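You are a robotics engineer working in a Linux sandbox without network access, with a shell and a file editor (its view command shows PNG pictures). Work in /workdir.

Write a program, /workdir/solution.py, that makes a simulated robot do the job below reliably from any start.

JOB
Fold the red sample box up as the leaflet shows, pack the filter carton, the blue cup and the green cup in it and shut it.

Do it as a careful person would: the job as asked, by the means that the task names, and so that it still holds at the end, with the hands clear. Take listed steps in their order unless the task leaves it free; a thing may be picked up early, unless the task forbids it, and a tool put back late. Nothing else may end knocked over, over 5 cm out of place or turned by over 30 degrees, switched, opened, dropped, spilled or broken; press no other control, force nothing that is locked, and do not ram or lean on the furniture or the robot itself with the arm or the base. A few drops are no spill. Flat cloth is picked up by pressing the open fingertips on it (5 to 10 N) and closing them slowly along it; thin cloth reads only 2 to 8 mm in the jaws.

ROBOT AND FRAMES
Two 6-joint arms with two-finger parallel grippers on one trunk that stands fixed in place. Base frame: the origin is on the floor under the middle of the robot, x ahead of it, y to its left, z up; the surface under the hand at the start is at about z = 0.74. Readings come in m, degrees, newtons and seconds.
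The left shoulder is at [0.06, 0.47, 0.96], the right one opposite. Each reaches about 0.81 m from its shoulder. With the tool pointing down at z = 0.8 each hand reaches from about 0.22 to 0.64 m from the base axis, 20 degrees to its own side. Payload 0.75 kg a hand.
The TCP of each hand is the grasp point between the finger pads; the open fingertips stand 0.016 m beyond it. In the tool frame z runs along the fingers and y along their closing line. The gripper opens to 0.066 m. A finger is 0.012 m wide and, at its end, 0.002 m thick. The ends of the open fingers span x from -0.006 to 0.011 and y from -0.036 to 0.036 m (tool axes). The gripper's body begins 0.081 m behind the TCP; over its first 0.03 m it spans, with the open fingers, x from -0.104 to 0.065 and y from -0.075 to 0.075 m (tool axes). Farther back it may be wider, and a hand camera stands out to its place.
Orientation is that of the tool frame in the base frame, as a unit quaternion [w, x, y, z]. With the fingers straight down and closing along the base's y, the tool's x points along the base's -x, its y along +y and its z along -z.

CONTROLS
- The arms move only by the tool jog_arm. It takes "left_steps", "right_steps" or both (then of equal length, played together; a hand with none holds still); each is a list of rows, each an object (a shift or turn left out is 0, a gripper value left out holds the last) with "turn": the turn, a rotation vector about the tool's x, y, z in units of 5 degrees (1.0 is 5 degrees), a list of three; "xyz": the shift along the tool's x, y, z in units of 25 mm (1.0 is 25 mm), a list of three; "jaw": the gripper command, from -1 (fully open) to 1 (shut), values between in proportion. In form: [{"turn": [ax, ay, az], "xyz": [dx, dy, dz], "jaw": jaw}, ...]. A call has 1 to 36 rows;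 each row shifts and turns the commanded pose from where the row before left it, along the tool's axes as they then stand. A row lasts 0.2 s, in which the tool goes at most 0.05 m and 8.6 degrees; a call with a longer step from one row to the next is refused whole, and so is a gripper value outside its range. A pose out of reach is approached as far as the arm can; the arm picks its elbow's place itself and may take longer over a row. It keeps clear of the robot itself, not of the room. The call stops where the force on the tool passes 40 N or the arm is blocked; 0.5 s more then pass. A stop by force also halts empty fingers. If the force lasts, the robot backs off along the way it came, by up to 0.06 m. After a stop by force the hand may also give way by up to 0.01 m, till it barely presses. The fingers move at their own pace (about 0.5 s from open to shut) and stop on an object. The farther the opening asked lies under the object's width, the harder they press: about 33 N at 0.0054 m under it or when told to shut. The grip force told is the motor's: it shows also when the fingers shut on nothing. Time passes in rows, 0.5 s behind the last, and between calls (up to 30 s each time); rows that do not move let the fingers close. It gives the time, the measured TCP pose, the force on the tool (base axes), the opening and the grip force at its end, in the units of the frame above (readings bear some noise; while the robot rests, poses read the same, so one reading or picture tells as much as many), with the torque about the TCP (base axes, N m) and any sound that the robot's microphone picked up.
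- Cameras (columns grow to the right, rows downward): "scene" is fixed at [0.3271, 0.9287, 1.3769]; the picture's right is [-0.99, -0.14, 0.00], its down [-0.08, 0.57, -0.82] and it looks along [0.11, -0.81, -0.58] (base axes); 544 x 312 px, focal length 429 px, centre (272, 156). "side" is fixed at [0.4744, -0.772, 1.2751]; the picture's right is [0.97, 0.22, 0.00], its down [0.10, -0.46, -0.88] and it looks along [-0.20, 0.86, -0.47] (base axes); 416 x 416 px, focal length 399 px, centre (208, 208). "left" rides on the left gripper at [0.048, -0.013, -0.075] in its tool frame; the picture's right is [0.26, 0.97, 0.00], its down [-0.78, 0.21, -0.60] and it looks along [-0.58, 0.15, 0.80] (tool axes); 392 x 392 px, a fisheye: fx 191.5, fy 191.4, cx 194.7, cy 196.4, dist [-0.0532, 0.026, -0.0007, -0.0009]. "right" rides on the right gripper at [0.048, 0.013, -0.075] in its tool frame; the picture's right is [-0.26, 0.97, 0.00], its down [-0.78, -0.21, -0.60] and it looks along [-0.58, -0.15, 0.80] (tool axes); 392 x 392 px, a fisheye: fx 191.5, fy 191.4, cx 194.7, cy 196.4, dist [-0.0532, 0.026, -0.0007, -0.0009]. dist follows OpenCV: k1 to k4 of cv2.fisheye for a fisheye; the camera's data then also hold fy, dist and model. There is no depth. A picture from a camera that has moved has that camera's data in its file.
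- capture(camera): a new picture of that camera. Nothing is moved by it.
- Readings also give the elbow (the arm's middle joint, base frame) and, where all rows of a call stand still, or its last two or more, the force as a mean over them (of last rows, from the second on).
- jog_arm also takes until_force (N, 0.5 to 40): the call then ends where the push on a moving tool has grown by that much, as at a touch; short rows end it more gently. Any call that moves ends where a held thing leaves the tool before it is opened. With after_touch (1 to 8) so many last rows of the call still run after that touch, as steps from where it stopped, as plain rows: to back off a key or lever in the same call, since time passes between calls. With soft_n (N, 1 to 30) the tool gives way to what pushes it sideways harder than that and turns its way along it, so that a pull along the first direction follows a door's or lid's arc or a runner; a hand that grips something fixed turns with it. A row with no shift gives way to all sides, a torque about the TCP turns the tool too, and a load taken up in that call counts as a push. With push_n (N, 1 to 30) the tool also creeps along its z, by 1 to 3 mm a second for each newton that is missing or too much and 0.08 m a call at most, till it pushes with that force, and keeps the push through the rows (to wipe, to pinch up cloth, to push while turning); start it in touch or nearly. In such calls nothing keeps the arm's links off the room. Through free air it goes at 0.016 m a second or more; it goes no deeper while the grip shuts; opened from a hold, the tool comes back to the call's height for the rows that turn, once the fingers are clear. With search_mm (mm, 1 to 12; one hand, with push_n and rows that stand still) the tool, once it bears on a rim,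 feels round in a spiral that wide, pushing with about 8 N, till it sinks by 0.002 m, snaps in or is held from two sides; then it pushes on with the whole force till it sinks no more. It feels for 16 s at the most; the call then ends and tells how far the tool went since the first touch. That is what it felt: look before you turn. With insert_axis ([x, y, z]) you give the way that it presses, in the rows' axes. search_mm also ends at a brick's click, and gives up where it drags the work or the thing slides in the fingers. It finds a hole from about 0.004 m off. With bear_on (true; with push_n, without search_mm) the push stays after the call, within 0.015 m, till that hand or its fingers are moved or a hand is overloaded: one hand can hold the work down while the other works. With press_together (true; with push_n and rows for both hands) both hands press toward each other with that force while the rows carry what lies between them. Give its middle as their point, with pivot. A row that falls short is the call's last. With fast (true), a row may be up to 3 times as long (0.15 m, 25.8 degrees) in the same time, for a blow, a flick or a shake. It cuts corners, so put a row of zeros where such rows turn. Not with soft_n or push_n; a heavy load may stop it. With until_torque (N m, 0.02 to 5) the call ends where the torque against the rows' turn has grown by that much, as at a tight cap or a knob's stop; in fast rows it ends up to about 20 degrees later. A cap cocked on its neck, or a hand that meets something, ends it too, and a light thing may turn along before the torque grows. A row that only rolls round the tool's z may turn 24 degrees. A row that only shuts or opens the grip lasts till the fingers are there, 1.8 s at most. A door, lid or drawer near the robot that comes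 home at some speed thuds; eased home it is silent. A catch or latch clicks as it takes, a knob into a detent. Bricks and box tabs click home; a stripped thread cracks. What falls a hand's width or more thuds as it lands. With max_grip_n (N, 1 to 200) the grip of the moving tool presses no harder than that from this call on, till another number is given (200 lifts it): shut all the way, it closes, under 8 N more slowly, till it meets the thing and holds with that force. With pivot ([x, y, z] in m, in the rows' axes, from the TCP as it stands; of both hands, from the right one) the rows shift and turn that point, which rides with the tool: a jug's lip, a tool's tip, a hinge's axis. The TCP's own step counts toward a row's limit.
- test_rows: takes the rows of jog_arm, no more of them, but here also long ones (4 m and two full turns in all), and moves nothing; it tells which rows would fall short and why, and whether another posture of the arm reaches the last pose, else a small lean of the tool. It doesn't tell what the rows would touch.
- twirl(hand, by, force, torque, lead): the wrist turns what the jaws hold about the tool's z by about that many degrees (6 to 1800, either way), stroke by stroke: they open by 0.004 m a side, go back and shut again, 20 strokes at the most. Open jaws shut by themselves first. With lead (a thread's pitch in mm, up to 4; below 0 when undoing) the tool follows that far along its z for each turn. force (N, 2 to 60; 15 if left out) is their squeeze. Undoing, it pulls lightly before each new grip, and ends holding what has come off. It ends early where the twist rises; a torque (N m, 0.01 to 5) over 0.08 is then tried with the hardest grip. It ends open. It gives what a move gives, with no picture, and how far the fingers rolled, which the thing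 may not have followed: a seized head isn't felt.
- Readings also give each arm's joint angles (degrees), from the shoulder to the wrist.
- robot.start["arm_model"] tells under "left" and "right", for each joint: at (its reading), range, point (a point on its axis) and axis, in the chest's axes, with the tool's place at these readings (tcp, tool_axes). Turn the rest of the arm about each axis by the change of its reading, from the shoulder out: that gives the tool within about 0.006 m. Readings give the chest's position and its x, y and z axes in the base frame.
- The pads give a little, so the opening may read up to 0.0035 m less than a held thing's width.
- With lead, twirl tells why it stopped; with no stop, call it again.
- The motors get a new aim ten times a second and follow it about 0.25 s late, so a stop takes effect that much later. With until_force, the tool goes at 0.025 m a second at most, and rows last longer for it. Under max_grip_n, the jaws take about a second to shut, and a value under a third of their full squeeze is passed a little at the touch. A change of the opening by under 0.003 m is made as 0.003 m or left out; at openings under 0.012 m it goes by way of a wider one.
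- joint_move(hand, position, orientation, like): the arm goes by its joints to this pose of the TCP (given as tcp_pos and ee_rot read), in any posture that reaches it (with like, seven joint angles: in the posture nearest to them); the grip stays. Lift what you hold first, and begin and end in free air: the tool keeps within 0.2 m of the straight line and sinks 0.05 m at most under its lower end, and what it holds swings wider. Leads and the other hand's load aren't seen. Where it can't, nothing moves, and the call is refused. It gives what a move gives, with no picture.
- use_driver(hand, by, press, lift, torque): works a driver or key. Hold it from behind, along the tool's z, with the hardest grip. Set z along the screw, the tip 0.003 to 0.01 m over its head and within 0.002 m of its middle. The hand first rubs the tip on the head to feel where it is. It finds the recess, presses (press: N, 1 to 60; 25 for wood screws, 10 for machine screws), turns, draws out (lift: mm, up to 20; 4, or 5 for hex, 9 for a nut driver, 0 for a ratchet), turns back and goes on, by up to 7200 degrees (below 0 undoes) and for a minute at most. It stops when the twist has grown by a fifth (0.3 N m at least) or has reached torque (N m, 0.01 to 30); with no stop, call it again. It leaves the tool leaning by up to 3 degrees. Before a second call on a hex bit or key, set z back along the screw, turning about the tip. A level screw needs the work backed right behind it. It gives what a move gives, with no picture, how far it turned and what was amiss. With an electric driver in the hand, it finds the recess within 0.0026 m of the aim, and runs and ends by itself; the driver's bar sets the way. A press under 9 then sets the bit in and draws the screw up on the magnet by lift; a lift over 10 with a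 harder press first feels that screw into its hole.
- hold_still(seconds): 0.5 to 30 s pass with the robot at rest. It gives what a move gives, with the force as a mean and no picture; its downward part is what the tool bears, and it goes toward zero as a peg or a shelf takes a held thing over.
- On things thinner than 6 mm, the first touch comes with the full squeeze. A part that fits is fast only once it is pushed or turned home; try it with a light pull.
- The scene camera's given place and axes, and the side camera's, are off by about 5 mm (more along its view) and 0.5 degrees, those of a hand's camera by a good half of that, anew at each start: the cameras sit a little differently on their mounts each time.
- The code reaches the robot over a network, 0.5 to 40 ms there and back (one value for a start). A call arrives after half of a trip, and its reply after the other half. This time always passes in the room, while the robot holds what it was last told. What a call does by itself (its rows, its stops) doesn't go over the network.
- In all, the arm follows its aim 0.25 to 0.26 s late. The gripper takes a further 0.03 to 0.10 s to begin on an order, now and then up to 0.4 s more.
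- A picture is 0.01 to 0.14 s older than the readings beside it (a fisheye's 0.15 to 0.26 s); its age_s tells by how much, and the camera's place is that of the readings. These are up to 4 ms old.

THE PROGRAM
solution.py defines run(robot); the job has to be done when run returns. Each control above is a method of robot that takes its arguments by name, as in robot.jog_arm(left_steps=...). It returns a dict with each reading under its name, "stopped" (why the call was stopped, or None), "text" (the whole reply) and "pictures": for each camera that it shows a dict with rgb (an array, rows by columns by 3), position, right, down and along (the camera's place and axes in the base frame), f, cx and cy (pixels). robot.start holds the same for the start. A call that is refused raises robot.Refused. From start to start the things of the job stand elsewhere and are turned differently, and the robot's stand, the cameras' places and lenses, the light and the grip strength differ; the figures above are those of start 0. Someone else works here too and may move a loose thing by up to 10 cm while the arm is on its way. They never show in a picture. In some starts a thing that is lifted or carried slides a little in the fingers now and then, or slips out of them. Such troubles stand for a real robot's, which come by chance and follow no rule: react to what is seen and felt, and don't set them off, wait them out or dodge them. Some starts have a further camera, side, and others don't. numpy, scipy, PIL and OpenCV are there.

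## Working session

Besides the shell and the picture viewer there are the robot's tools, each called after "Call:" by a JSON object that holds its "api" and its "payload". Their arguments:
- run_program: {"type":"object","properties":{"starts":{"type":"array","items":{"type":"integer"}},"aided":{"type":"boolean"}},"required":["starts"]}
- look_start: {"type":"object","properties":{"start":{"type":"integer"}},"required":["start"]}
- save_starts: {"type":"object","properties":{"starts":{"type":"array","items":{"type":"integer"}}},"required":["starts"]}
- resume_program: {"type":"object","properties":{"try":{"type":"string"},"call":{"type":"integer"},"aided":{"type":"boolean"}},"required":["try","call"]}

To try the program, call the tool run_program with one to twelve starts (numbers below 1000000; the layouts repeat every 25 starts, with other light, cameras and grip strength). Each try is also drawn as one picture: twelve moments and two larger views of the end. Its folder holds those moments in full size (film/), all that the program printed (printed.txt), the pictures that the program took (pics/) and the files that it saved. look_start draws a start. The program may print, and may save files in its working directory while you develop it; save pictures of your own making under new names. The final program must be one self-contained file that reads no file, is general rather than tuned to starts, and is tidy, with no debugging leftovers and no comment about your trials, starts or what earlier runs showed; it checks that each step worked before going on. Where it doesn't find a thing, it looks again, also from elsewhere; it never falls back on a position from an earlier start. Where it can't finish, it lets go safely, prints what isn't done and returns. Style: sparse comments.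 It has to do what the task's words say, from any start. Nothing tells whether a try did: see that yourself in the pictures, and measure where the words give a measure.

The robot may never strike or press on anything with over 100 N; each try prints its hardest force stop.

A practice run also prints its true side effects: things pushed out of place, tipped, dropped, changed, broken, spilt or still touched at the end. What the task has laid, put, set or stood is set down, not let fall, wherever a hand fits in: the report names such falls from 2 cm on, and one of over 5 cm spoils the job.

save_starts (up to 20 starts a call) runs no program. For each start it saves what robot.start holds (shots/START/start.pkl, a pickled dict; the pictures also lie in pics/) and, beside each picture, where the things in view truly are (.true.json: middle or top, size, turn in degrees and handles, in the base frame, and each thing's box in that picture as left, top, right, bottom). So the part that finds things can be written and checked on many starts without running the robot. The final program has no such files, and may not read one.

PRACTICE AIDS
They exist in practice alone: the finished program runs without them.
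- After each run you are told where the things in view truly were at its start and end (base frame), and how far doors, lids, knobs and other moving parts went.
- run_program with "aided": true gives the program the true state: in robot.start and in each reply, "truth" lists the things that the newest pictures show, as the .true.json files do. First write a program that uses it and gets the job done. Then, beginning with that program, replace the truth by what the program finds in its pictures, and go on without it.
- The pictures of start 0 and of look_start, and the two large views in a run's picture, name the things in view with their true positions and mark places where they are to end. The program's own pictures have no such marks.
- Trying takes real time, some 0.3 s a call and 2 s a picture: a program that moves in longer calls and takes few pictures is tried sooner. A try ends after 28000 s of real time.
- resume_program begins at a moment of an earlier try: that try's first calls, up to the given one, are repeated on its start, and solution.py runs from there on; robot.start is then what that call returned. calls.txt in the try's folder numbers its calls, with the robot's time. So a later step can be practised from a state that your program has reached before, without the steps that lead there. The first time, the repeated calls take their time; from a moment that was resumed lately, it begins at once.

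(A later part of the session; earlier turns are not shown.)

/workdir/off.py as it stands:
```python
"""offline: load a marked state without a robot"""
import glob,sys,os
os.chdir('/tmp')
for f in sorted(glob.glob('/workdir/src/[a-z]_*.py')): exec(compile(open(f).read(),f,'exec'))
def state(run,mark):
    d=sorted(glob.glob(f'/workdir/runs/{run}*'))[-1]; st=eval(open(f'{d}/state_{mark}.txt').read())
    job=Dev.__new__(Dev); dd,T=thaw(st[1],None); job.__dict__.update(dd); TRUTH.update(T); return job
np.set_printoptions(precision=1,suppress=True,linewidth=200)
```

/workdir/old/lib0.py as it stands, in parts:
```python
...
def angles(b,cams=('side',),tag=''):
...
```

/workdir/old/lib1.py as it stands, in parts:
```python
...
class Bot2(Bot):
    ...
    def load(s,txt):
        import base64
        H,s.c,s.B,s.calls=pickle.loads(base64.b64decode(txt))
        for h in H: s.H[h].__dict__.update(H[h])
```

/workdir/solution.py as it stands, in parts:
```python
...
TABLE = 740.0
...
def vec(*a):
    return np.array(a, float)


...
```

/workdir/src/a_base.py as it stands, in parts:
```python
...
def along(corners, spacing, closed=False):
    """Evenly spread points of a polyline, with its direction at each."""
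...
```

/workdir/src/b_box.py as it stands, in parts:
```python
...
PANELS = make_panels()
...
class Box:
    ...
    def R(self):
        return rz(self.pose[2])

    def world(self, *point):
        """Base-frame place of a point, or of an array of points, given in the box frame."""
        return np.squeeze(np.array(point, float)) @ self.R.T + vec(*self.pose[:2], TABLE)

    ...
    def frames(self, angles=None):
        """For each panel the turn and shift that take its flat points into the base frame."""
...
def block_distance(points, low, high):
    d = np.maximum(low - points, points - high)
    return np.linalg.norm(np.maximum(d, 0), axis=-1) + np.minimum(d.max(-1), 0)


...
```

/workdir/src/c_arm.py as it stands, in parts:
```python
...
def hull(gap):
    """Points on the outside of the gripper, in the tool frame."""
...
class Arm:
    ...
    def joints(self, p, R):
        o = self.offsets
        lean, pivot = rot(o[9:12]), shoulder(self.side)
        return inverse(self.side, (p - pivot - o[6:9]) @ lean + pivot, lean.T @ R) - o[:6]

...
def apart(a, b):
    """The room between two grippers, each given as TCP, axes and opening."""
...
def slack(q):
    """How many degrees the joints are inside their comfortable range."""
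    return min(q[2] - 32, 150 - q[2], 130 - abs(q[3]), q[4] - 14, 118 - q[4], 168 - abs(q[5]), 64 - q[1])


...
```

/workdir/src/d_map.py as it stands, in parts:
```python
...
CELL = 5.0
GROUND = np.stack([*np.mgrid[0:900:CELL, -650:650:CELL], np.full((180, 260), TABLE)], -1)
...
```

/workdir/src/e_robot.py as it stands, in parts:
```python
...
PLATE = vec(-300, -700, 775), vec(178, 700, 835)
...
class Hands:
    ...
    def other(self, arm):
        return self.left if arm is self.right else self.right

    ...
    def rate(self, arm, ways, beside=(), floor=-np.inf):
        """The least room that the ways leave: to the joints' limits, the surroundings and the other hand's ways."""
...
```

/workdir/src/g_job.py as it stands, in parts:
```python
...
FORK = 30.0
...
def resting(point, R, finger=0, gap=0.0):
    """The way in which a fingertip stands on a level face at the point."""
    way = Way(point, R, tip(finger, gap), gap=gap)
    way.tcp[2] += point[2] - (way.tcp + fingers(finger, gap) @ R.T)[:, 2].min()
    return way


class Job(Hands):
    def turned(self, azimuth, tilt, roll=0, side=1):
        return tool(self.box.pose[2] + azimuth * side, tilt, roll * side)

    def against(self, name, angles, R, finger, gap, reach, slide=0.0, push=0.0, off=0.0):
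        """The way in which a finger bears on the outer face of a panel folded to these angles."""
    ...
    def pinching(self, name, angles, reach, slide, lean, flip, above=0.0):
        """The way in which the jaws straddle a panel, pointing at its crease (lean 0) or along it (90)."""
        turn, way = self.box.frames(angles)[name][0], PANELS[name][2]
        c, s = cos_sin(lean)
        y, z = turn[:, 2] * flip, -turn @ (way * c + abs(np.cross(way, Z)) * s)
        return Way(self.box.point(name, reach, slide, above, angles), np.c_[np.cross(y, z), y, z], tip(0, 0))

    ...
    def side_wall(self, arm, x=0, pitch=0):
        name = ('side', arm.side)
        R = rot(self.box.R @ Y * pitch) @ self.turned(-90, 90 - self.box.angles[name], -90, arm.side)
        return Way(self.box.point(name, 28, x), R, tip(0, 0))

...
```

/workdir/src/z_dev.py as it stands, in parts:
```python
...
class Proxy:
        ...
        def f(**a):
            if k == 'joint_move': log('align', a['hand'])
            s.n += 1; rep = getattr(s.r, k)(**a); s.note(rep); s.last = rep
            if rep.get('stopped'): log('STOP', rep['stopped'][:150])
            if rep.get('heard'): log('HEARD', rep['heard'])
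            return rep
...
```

```bash
cd /workdir && W=150 ./L . 029; W=150 ./L . 035;  W=150 ./L . 043; W=170 ./L . 042
```

```text
[438] tipped l aim [-145.0, 104.0, 6.8] err [1.1, -1.1, 0.0] F [11.0, -1.0, -10.0] w 65.9 r aim [3.1, -98.7, 49.7] err [-0.6, 0.6, 1.2] F [-0.0, 3.0, 
[441] lowered l aim [-145.0, 74.0, 3.8] err [1.8, -2.0, 0.1] F [-8.0, 1.0, 4.0] w 65.9 r aim [-0.0, -98.7, 28.5] err [1.0, -1.0, -0.6] F [1.0, 2.0, 7.
[445] under l aim [-145.0, 74.0, 3.8] err [2.4, -2.2, -0.0] F [-6.0, 1.0, 4.0] w 65.9  tilt 3 0.7
hold 25 -40 -85 15 -90 11.3
[452] hold r aim [25.0, -40.0, 3.5] err [0.1, -0.9, 0.0] F [1.0, 2.0, 31.0] w 0.0 back=0 top=1 lid=-0 front=9 box [-2.0, -3.0, 2.0]
[459] up l aim [-62.3, 44.0, 93.7] err [3.7, 6.6, 2.4] F [-15.0, 7.0, 1.0] w 65.9 r aim [23.8, -37.2, 3.5] err [0.0, -0.6, 0.1] F [1.0, -1.0, 28.0] w 
MARK raised 224
[460] 0 l aim [-48.0, 44.0, 92.6] err [7.6, 6.2, 6.9] F [5.0, -6.0, 10.0] w 30.2 r aim [23.8, -37.2, 3.5] err [0.1, -0.5, 0.1] F [6.0, -2.0, 30.0] w 0
[461] 1 l aim [-37.0, 44.0, 86.5] err [3.5, 5.8, 3.0] F [-14.0, 5.0, 6.0] w 30.2 r aim [23.8, -37.2, 3.5] err [0.1, -0.5, 0.1] F [4.0, -6.0, 29.0] w 0
[462] 2 l aim [-28.7, 44.0, 76.4] err [6.1, 7.0, 1.6] F [-9.0, 5.0, 7.0] w 29.5 r aim [23.8, -37.2, 3.5] err [0.1, -0.4, 0.1] F [2.0, -9.0, 27.0] w 0.
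[464] 3 l aim [-24.5, 44.0, 65.0] err [4.1, 7.1, -0.4] F [-9.0, 5.0, 8.0] w 29.5 r aim [23.8, -37.2, 3.5] err [0.1, -0.4, 0.1] F [-1.0, -8.0, 27.0] w 
[465] 4 l aim [-23.9, 44.0, 52.7] err [2.6, 7.1, -4.2] F [6.0, -1.0, 9.0] w 13.7 r aim [23.8, -37.2, 3.5] err [-0.1, -0.4, 0.1] F [-1.0, -5.0, 26.0] w
[466] 5 l aim [-23.9, 44.0, 52.6] err [2.7, 7.0, -4.3] F [-11.0, 6.0, 5.0] w 0.0 r aim [23.8, -37.2, 3.5] err [-0.1, -0.4, 0.1] F [-1.0, -5.0, 25.0] w
[467] 6 l aim [-24.3, 44.0, 57.4] err [2.6, 6.7, -4.0] F [-17.0, 8.0, 4.0] w 0.0 r aim [23.8, -37.2, 3.5] err [-0.1, -0.4, 0.1] F [0.0, -6.0, 27.0] w 
[468] 7 l aim [-24.3, 44.0, 57.4] err [5.7, 8.3, 3.2] F [19.0, -8.0, 4.0] w 31.7 r aim [23.8, -37.2, 3.5] err [-0.2, -0.3, 0.2] F [-0.0, -5.0, 27.0] w
[470] 8 l aim [-24.3, 44.0, 57.4] err [-1.4, 4.8, -5.4] F [18.0, -8.0, -0.0] w 64.1 r aim [23.8, -37.2, 3.5] err [-0.2, -0.3, 0.2] F [-1.0, -4.0, 26.0
[471] 9 l aim [-24.6, 44.0, 42.9] err [-2.4, 4.3, -5.9] F [-14.0, 8.0, 7.0] w 56.2 r aim [23.8, -37.2, 3.5] err [-0.2, -0.3, 0.2] F [0.0, -6.0, 27.0] 
[472] 10 l aim [-27.2, 44.0, 31.1] err [-4.5, 2.5, -4.5] F [-18.0, 9.0, 9.0] w 44.6 r aim [23.8, -37.2, 3.5] err [-0.0, -0.3, 0.2] F [-1.0, -5.0, 26.0
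[473] 11 l aim [-32.3, 44.0, 23.3] err [-2.7, 1.0, 0.0] F [2.0, 1.0, 10.0] w 35.3 r aim [23.8, -37.2, 3.5] err [-0.0, -0.3, 0.2] F [-0.0, -6.0, 26.0] 
[474] 12 l aim [-38.7, 44.0, 17.6] err [-0.2, 0.1, 3.2] F [3.0, 1.0, 11.0] w 28.4 r aim [23.8, -37.2, 3.5] err [0.1, -0.3, 0.2] F [-1.0, -4.0, 26.0] w
[475] 13 l aim [-45.3, 44.0, 14.6] err [2.7, -0.6, 5.4] F [15.0, -7.0, -0.0] w 20.2 r aim [23.8, -37.2, 3.5] err [0.1, -0.3, 0.2] F [0.0, -6.0, 28.0] 
MARK rolled 242
[476] squeeze l aim [-45.3, 44.0, 14.6] err [2.4, -0.8, 5.6] F [12.0, -6.0, 0.0] w 2.5 feL=97 inner=30 top=120 front=6 feR=90
[479] squeeze l aim [-45.3, 44.0, 14.6] err [2.0, -0.8, 5.7] F [9.0, -5.0, 0.0] w 2.5 feL=96 front=5
[481] open feL=86 inner=35 top=98 front=-0 feR=86 box [-1.0, 3.0, 0.0]
END 249 480.9 real 36
[461] again l aim [-119.7, 44.0, 82.6] err [1.1, 0.6, 1.1] F [13.0, -9.0, -4.0] w 65.9 inner=2 feR=86 top=2 feL=86 front=56
[465] 0 l aim [-50.4, 44.0, 95.1] err [2.7, 6.3, 1.3] F [-18.0, 6.0, 0.0] w 65.9 inner=8 feR=103 top=9 feL=105 front=93 sL=79
[466] 1 l aim [-39.7, 44.0, 90.2] err [-0.5, 6.4, 3.6] F [-26.0, 9.0, 9.0] w 65.9 inner=10 feR=109 top=13 feL=112 front=94
[467] 2 l aim [-27.9, 44.0, 79.0] err [2.8, 7.2, 1.0] F [-14.0, 6.0, 5.0] w 65.9 inner=12 feR=99 top=40 feL=98 front=92 box [2.0, -1.0, -1.0]
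[468] 3 l aim [-21.1, 44.0, 64.2] err [4.8, 6.9, 1.4] F [-14.0, 7.0, 7.0] w 65.9 sR=81 inner=20 feR=105 top=53 feL=105 front=92 sL=81 box [2.0, -1.0, 
[470] 4 l aim [-20.2, 44.0, 46.7] err [4.1, 7.0, 7.9] F [-3.0, 3.0, 19.0] w 65.9 inner=55 feR=103 top=37 feL=103 box [2.0, -1.0, -1.0]
[472] 5 l aim [-39.6, 44.0, 71.3] err [4.4, 7.0, 0.1] F [16.0, -7.0, -3.0] w 65.9 sR=78 inner=41 feR=86 top=41 feL=86 front=75 sL=80 box [2.0, -1.0, -
[474] 6 l aim [-79.0, 44.0, 86.5] err [2.3, 1.1, 2.1] F [16.0, -9.0, -4.0] w 65.9 inner=27 top=26 front=57 box [2.0, -1.0, -1.0]
[475] left inner=26 top=25 front=51 box [2.0, -1.0, -1.0]
MARK first 233
[479] 0 l aim [-80.3, 44.0, 82.8] err [1.6, 0.1, 3.4] F [-12.0, 6.0, 2.0] w 46.1 inner=27 top=26 front=58
[481] 1 l aim [-53.9, 44.0, 78.1] err [1.9, 0.0, 3.4] F [-11.0, 6.0, 3.0] w 46.1 inner=33 top=33 front=71
[483] 2 l aim [-32.9, 44.0, 65.6] err [1.1, -0.2, 2.3] F [-11.0, 5.0, 5.0] w 46.1 inner=41 feR=89 top=41 feL=88 front=82
[485] 3 l aim [-21.7, 44.0, 48.5] err [1.0, -0.2, 4.4] F [-13.0, 6.0, 11.0] w 46.1 sR=83 inner=54 feR=102 top=42 feL=98 front=92 sL=82
[486] 4 l aim [-22.8, 44.0, 35.3] err [-1.7, -1.2, -1.0] F [-11.0, 5.0, 7.0] w 40.0 sR=84 inner=84 feR=93 top=41 feL=93 front=91 sL=84
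STOP stopped in row 2 (left hand): the held thing left the tool; the commanded pose is now the measured one
[488] 5 l aim [-28.9, 44.0, 24.7] err [-1.3, -2.1, 0.5] F [-18.0, 8.0, 6.0] w 33.5 sR=85 inner=99 feR=90 top=42 feL=90 front=89 sL=85
STOP stopped in row 2 (left hand): the held thing left the tool; the commanded pose is now the measured one
STOP stopped in row 2 (left hand): the held thing left the tool; the commanded pose is now the measured one
[494] 6 l aim [-36.6, 44.0, 17.9] err [0.1, -1.3, 1.9] F [-18.0, 8.0, 2.0] w 25.2 sR=86 inner=111 top=44 front=89 sL=86 box [2.0, -1.0, 0.0]
STOP stopped in row 2 (left hand): the held thing left the tool; the commanded pose is now the measured one
[497] 7 l aim [-43.7, 44.0, 14.2] err [3.7, 0.0, 5.4] F [20.0, -9.0, -6.0] w 18.0 sR=87 inner=121 top=43 front=90 sL=87 box [6.0, -2.0, 0.0]
MARK rolled 246
[498] squeeze l aim [-43.7, 44.0, 14.2] err [3.4, 0.3, 5.2] F [11.0, -5.0, -1.0] w 7.9 inner=122 back=-0 top=57 box [9.0, -4.0, 0.0]
[501] squeeze l aim [-43.7, 44.0, 14.2] err [3.5, 0.5, 5.6] F [11.0, -6.0, 1.0] w 7.9 inner=121 top=58 box [10.0, -3.0, 0.0]
29.4
[504] squeeze l aim [-43.7, 44.0, 14.2] err [3.5, 0.6, 6.2] F [10.0, -5.0, -0.0] w 7.9  box [10.0, -3.0, 0.0] tilt 1 0.7
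29.5
[506] squeeze l aim [-43.7, 44.0, 14.2] err [3.4, 0.5, 6.4] F [12.0, -6.0, 1.0] w 7.9  box [10.0, -3.0, 0.0] tilt 1 0.7
29.5
[508] open sR=86 inner=98 top=43 front=88 sL=86 box [11.0, -4.0, 0.0]
END 255 507.6 real 37
[485] back l aim [-26.6, 44.0, 32.1] err [2.2, 0.4, 1.9] F [20.0, -11.0, -6.0] w 42.5 inner=38 top=84 front=87 sR=88 sL=88 feR=90
   grip 1.5 {'inner': 37.8, 'top': 84.4, 'front': 87.4}
[489] back l aim [-45.6, 48.5, 41.5] err [-0.1, 0.7, 0.6] F [-1.0, 0.0, 3.0] w 46.4 inner=38 top=89 front=89
   grip 0.0 {'inner': 38.5, 'top': 88.8, 'front': 89.0}
[490] down l aim [-27.2, 44.0, 20.3] err [1.3, 0.6, 2.1] F [-15.0, 7.0, 4.0] w 43.6 inner=47 front=88
   grip 0.6 {'inner': 46.8, 'top': 89.0, 'front': 87.5}
[491] down l aim [-31.6, 44.0, 16.3] err [1.3, 0.4, 1.7] F [4.0, -1.0, 4.0] w 37.8 inner=54 sR=89 sL=89
   grip 0.1 {'inner': 54.2, 'top': 89.1, 'front': 87.8}
[492] down l aim [-36.5, 44.0, 12.9] err [1.8, -0.1, 2.4] F [21.0, -8.0, -2.0] w 32.0 inner=60 top=89
   grip 0.5 {'inner': 59.8, 'top': 89.4, 'front': 88.1}
[492] down l aim [-40.4, 44.0, 10.9] err [1.0, -0.3, 3.1] F [14.0, -4.0, -3.0] w 26.6 top=96 front=89
   grip 3.0 {'inner': 59.9, 'top': 95.7, 'front': 88.6}
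MARK deep 256
[494] shut l aim [-40.4, 44.0, 10.9] err [-0.6, -0.2, 2.9] F [14.0, -4.0, -0.0] w 20.5 inner=74 top=89
   grip 27.6 {'inner': 73.7, 'top': 88.8, 'front': 88.8}
[495] 7 l aim [-65.6, 44.0, 9.0] err [-1.7, 0.4, 4.4] F [-3.0, 1.0, -0.0] w 11.9 inner=104 top=71 front=89 sR=88 sL=88 box [2.0, -2.0, 0.0]
   grip 30.8 {'inner': 103.6, 'top': 70.8, 'front': 89.4}
[497] -2 l aim [-65.6, 44.0, 9.0] err [1.2, 0.4, 5.0] F [-9.0, 4.0, 7.0] w 8.3 inner=110 top=70 front=90 box [2.0, -2.0, -1.0]
   grip 32.8 {'inner': 110.3, 'top': 69.7, 'front': 90.4}
[498] 7 l aim [-65.6, 44.0, 9.0] err [2.3, 0.4, 3.7] F [18.0, -7.0, -3.0] w 9.4 inner=111 top=69 box [2.0, -1.0, 0.0]
   grip 32.6 {'inner': 111.3, 'top': 68.7, 'front': 90.0}
HEARD click, click
[500] -2 l aim [-65.6, 44.0, 9.0] err [-0.3, 0.1, 4.0] F [-21.0, 9.0, 7.0] w 8.3 inner=101 top=80
   grip 33.1 {'inner': 100.9, 'top': 79.6, 'front': 90.5}
[501] 7 l aim [-65.6, 44.0, 9.0] err [0.8, 0.4, 2.9] F [17.0, -7.0, -2.0] w 9.4 front=90
   grip 33.2 {'inner': 101.4, 'top': 79.0, 'front': 89.6}
[502] -2 l aim [-65.6, 44.0, 9.0] err [-0.8, 0.3, 2.9] F [-21.0, 8.0, 6.0] w 8.3 front=90
   grip 32.9 {'inner': 100.6, 'top': 79.9, 'front': 90.5}
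[504] 7 l aim [-65.6, 44.0, 9.0] err [0.3, 0.5, 1.7] F [18.0, -8.0, -4.0] w 9.4 front=90
   grip 32.9 {'inner': 101.3, 'top': 79.1, 'front': 89.6}
[505] -2 l aim [-65.6, 44.0, 9.0] err [-0.7, 0.7, 2.3] F [-22.0, 9.0, 6.0] w 8.3 front=90
   grip 33.3 {'inner': 100.5, 'top': 80.0, 'front': 90.5}
[506] open inner=100 front=90
   grip 0.0 {'inner': 99.6, 'top': 79.4, 'front': 89.5}
[508] out 
   grip 0.0 {'inner': 99.6, 'top': 79.4, 'front': 89.5}
END 271 508.2 real 14
9 w 0.0 6.6 [2.0, -6.2, 21.6] {'inner': 105.7, 'front': 90.4, 'top': 69.0, 'sL': 88.3, 'sR': 88.3} [] False
11 w 0.0 12.8 [1.5, -6.3, 22.3] {'inner': 105.9, 'front': 90.4, 'top': 68.9, 'sL': 88.3, 'sR': 88.3} [] False
13 w 0.0 12.4 [1.0, -6.4, 21.5] {'inner': 106.1, 'front': 90.4, 'top': 68.8, 'sL': 88.3, 'sR': 88.3} [] False
15 w 0.0 15.9 [2.0, -6.4, 22.3] {'inner': 106.4, 'front': 90.5, 'top': 68.7, 'sL': 88.3, 'sR': 88.3} [] False
18 w 0.0 15.9 [0.6, -5.5, 21.6] {'inner': 106.7, 'front': 90.5, 'top': 68.6, 'sL': 88.3, 'sR': 88.3} [] False
22 w 0.0 20.5 [1.5, -6.8, 21.4] {'inner': 109.5, 'front': 90.5, 'top': 68.7, 'sL': 88.3, 'sR': 88.3} [] False
27 w 0.0 22.8 [1.3, -6.1, 20.9] {'inner': 109.8, 'front': 90.5, 'top': 68.6, 'sL': 88.3, 'sR': 88.3} [] False
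200 w 0.0 32.7 [1.9, -6.5, 20.9] {'inner': 108.9, 'front': 90.3, 'top': 71.3, 'sL': 88.4, 'sR': 88.4} [] False
time_s: 525.8
left_tcp_pos: [0.3841, 0.0185, 0.7748]
left_ee_rot: [0.018, -0.511, 0.859, 0.009]
left_force: [-5.5, 6.9, 2.0]
left_mean force: [-5.95, 7.8, 1.88]
left_moment: [-0.1, 0.04, -0.07]
left_gripper_width: 0.0083
left_gripper_force: 32.7
left_joint angles: [55.1, 54.8, 0.0, 56.7, -2.2, 69.3, 117.4]
left_elbow: [0.2199, 0.241, 1.0841]
right_tcp_pos: [0.3263, -0.0658, 0.8059]
right_ee_rot: [0.085, 0.251, 0.919, 0.293]
right_force: [1.9, -6.5, 20.9]
right_mean force: [1.59, -5.32, 20.81]
right_moment: [0.06, 0.27, 0.07]
right_gripper_width: 0.0
right_gripper_force: 26.0
right_joint angles: [56.1, 25.6, 0.0, 116.3, 29.2, 2.9, 57.8]
right_elbow: [0.162, -0.3179, 1.2051]
left joints allow 
open w 0.0 0.1 [2.3, -3.8, 19.6] {'inner': 98.8, 'front': 90.0, 'top': 80.2, 'sL': 88.8, 'sR': 88.8} ['heard'] True
off w 0.0 0.4 [4.9, 8.0, -8.6] {'inner': 98.9, 'front': 89.5, 'top': 80.2, 'sL': 88.7, 'sR': 88.8} [] False
END 273 528.6 real 9
```

```bash
cd /workdir && cat > t25.py <<'EOF'
from off import *
job=state('017','cal'); job.items={}
maps=pickle.load(open('/tmp/maps.pkl','rb')); U=np.min(list(maps.values()),0); job.stand=distance_transform_edt((U>0)|(abs(GROUND[...,1])>430))*CELL
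box=job.box; L,R=job.arms
for a in job.arms: a.offsets*=0
def clear():
    P=np.vstack([along(np.c_[PANELS[k][3],np.zeros(len(PANELS[k][3]))],20,True)[0]@Rk.T+t for k,(Rk,t) in box.frames().items() if k]); P[:,2]=TABLE
    return min(30,map_coordinates(job.stand,((P-GROUND[0,0])[:,:2]/CELL).T,order=1).min())
def sides(arm):
    sd=arm.side; name=('side',sd); Rr=job.turned(-90,20,-90,sd)
    W=[resting(box.world(0,148*sd,0),Rr,sd,FORK)]+[job.against(name,{name:a},Rr,sd,FORK,40) for a in (45,90,135)]
    o=job.other(arm); best=-99
    for y,az,t,r in itertools.product((30,50),(-85,-110,-60),(25,35),(0,90,-90)):
        h=resting(box.world(0,-y*sd,3),job.turned(az,t,r,-sd)); best=max(best,job.rate(o,[h],W,best))
    return job.rate(arm,W),best
def ear(arm,kind):
    o=job.other(arm); far=1 if kind=='front ear' else -1; name=(kind,arm.side); best=-99,
    for x,pitch in ((38,10),(38,25),(0,0)):
      H=[job.side_wall(o,x*far,pitch*far)]; h=job.rate(o,H)
      for lean,flip in itertools.product((90,75),(1,-1)):
        W=[job.pinching(name,{name:a},38,3*arm.side,lean*arm.side,flip) for a in (0,35,70,105,145)]
        best=max(best,(min(h,job.rate(arm,W,H,best[0])),x,pitch,lean,flip))
    return best
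if __name__=='__main__':
  res=[]
  for p in itertools.product((330,350,370,390),(-20,-50,-80,-110),(-10,-20,-30,-40)):
    box.pose=vec(*p); box.angles=dict.fromkeys(PANELS,0.); c=clear()
    if c<12: continue
    s=[*sides(L),*sides(R)]; box.angles.update({('side',1):79,('side',-1):79})
    e=[ear(a,k)[0] for a in (L,R) for k in ('front ear','back ear')]
    res.append([min(c,*s,*e),*p,c,*s,*e])
  for r in sorted(res)[::-1][:14]: print(np.round(r))
  box.pose=vec(*sorted(res)[-1][1:4]); print([np.round(ear(a,k)) for a in (L,R) for k in ('front ear','back ear')])
EOF
time python3 t25.py
```

```text
[ -9. 330. -50. -20.  17.   0.  21.  -6.  26.  30.  -7.  -9.  30.]
[-17. 330. -20. -30.  16.   0.  14. -10.  23.  20. -15. -17.  30.]
[-41. 390. -50. -40.  13.  -7.  22.  -8.   9.   0. -41.  -3.   1.]
[-41. 390. -80. -40.  30. -41.  16. -14.   9.   0. -41. -41.   6.]
[ -41.  390. -110.  -30.   30.  -41.   21.   -8.   15.    5.  -41.  -41.   27.]
[ -41.  390. -110.  -40.   30.  -41.   13.  -18.    4.  -21.  -41.  -41.   18.]
[-41. 370. -50. -40.  19.   0.  22. -11.  17.   0. -41.   0.  17.]
[-41. 370. -80. -30.  15.   0.  15. -11.  23.  12. -41.   5.  30.]
[-41. 370. -80. -40.  30. -23.  18. -17.  15.   2. -41. -15.  22.]
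[ -41.  370. -110.  -30.   30.  -41.   19.  -12.   19.    8.  -41.  -12.   30.]
[ -41.  370. -110.  -40.   30.  -41.   16.  -22.    9.    1.  -41.  -41.   29.]
[-41. 350. -50. -40.  30.   0.  23. -12.  17.   7. -41.  -7.  22.]
[-41. 350. -80. -30.  23.   0.  14. -15.  23.  10. -41.  -2.  30.]
[-41. 350. -80. -40.  30.  -1.  20. -19.  21.  21. -41.  -7.  28.]
[array([30, 38, 25, 90,  1]), array([-7., 38., 10., 90., -1.]), array([-9., 38., 10., 90., -1.]), array([30, 38, 10, 90,  1])]
real	0m7.145s
user	0m7.059s
sys	0m0.115s
```

```bash
cd /workdir && cat > t26.py <<'EOF'
from t25 import *
def search(title,f,angles,xs=range(290,411,20),ys=range(-140,41,30),yaws=range(-70,1,10),n=4):
    res=[]
    for p in itertools.product(xs,ys,yaws):
        box.pose=vec(*p); box.angles=dict.fromkeys(PANELS,0.); box.angles.update(angles); c=clear()
        if c<20: continue
        r=f(); res.append([min(c,*r[0]),c,*p,*r[0],*r[1:]])
    print(title)
    for r in sorted(res,key=lambda r:-r[0]-0.01*sum(r[5:7]))[:n]: print('  ',np.round(r))
S={('side',1):79,('side',-1):79}
if __name__=='__main__':
  for a in (L,R): search('side '+a.name,lambda:(sides(a),),{})
  for a in (L,R):
    for k in ('front ear','back ear'): search(k+a.name,lambda:(lambda e:(e[:1],*e[1:]))(ear(a,k)),S)
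EOF
time python3 t26.py
```

```text
side left
   [  30   30  290 -110  -10   30   30]
   [  30   30  290 -110    0   30   30]
   [ 29.  30. 290. -80. -10.  29.  30.]
   [  28.   30.  290. -140.    0.   28.   30.]
side right
   [  19.   30.  310. -140.    0.   19.   26.]
   [  15.   30.  290. -140.    0.   15.   27.]
   [  14.   30.  290. -110.    0.   14.   30.]
   [ 13.  23. 290. -80.   0.  13.  30.]
front earleft
   [ 30  30 290 -20 -40  30  38  25  90  -1]
   [ 30  30 290  10 -40  30  38  25  90  -1]
   [ 30  30 290  40 -40  30  38  25  90  -1]
   [ 30  30 310 -50 -40  30  38  25  90  -1]
back earleft
   [  12.   30.  290. -110.    0.   12.    0.    0.   90.   -1.]
   [ 12.  30. 290. -80. -10.  12.   0.   0.  90.  -1.]
   [ 12.  30. 290. -50. -20.  12.   0.   0.  90.  -1.]
   [  1.  22. 290. -20. -20.   1.   0.   0.  90.  -1.]
front earright
   [  12.   21.  350. -140.  -10.   12.    0.    0.   90.   -1.]
   [   6.   30.  310. -140.    0.    6.   38.   10.   90.   -1.]
   [   4.   30.  330. -140.  -10.    4.    0.    0.   90.   -1.]
   [   4.   30.  330. -110.  -10.    4.    0.    0.   90.   -1.]
back earright
   [ 30  30 290 -50 -20  30  38  10  90   1]
   [  30   30  310 -140  -10   30   38   10   90    1]
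   [  30   30  310 -110  -10   30   38   10   90    1]
   [ 30  30 310 -80 -20  30  38  10  90   1]
real	0m51.525s
user	0m51.516s
sys	0m0.040s
```

```bash
cd /workdir && cat >> off.py <<'EOF'
def why(job,arm,ways,beside=()):
    for w in ways:
        q=arm.joints(w.tcp,w.R); g=w.gap or 0.; P=w.tcp+hull(g)@w.R.T
        st=np.maximum(map_coordinates(job.stand,((P-GROUND[0,0])[:,:2]/CELL).T,order=1,mode='nearest'),P[:,2]-TABLE-270).min()
        print('   ',arm.name[0],q.round(),'slack',round(slack(q)),'plate',round(block_distance(P,*PLATE).min()),'stand',round(st),'table',round(P[hull(g)[:,2]<-40][:,2].min()-TABLE),'apart',[round(min([apart((w.tcp,w.R,g),(b.tcp,b.R,b.gap or 0.)) for b in beside],default=99))])
EOF
cat > t27.py <<'EOF'
from t25 import *
box.pose=vec(340,-60,-25); box.angles=dict.fromkeys(PANELS,0.); print(clear())
for arm in (L,R):
    sd=arm.side; name=('side',sd); Rr=job.turned(-90,20,-90,sd)
    why(job,arm,[resting(box.world(0,148*sd,0),Rr,sd,FORK)]+[job.against(name,{name:a},Rr,sd,FORK,40) for a in (90,135)])
for side in (79,90):
  box.angles.update({('side',1):side,('side',-1):side})
  for arm,k in ((L,'back ear'),(R,'front ear')):
    for flip in (-1,1): print(side,k,flip); why(job,arm,[job.pinching((k,arm.side),{(k,arm.side):a},38,3*arm.side,90*arm.side,flip) for a in (0,70,145)])
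EOF
python3 t27.py
```

```text
11.862436310620765
    l [-43.  47.  78. -25.  51.  -3.] slack 17 plate 165 stand 0 table 48 apart [99]
    l [-48.  46.  71. -22.  57. -12.] slack 18 plate 148 stand 19 table 89 apart [99]
    l [-51.  50.  66. -21.  57. -16.] slack 14 plate 133 stand 44 table 79 apart [99]
    r [ 48.  21. 133.  40.   9.  35.] slack -5 plate 24 stand 125 table 48 apart [99]
    r [ 51.  20. 121.  14.  20.  64.] slack 6 plate 56 stand 157 table 89 apart [99]
    r [ 52.  25. 114.  12.  22.  66.] slack 8 plate 64 stand 178 table 79 apart [99]
79 back ear -1
    l [-46.  77.  11. -10.  88. -21.] slack -21 plate 234 stand 0 table 83 apart [99]
    l [-50.  76.  11. -10.  88.  44.] slack -21 plate 186 stand 33 table 90 apart [99]
    l [-51.  54.  55. -11.  66. 123.] slack 10 plate 116 stand 40 table 86 apart [99]
79 back ear 1
    l [-46.  77.  11. -10.  88. 159.] slack -21 plate 185 stand 0 table 83 apart [99]
    l [ -50.   76.   11.  -10.   88. -135.] slack -21 plate 186 stand 0 table 89 apart [99]
    l [-50.  56.  53. -11.  67. -57.] slack 8 plate 165 stand 0 table 86 apart [99]
79 front ear -1
    r [ 69.  22. 120.  -2.  27. -85.] slack 13 plate -6 stand 277 table 83 apart [99]
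    r [ 64.  25. 111.   0.  33. -21.] slack 19 plate 18 stand 226 table 90 apart [99]
    r [ 57.  24. 113.   3.  31.  44.] slack 17 plate 38 stand 194 table 86 apart [99]
79 front ear 1
    r [ 67.  22. 120.  -1.  27.  93.] slack 13 plate -2 stand 239 table 83 apart [99]
    r [ 64.  25. 113.   0.  32. 158.] slack 10 plate 16 stand 241 table 89 apart [99]
    r [  58.   24.  115.    3.   30. -134.] slack 16 plate 26 stand 235 table 86 apart [99]
90 back ear -1
    l [-50.  76.  11.  -0.  92. -25.] slack -21 plate 224 stand 9 table 90 apart [99]
    l [-54.  76.  11.  -0.  92.  41.] slack -21 plate 174 stand 63 table 90 apart [99]
    l [-55.  61.  42.  -0.  77. 115.] slack 3 plate 101 stand 65 table 90 apart [99]
90 back ear 1
    l [-50.  76.  11.  -0.  92. 155.] slack -21 plate 173 stand 14 table 90 apart [99]
    l [ -54.   76.   11.   -0.   92. -139.] slack -21 plate 174 stand 28 table 90 apart [99]
    l [-55.  62.  39.  -0.  79. -65.] slack 2 plate 155 stand 27 table 90 apart [99]
90 front ear -1
    r [ 68.  27. 109.  -0.  44. -87.] slack 30 plate 1 stand 258 table 90 apart [99]
    r [ 64.  32.  98.  -0.  49. -21.] slack 32 plate 22 stand 205 table 90 apart [99]
    r [ 58.  31. 102.   0.  48.  48.] slack 33 plate 47 stand 167 table 90 apart [99]
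90 front ear 1
    r [ 67.  27. 109.  -0.  44.  92.] slack 30 plate 6 stand 252 table 90 apart [99]
    r [ 64.  31. 101.  -0.  48. 159.] slack 9 plate 22 stand 219 table 90 apart [99]
    r [  59.   30.  103.    0.   47. -131.] slack 33 plate 42 stand 215 table 90 apart [99]
```

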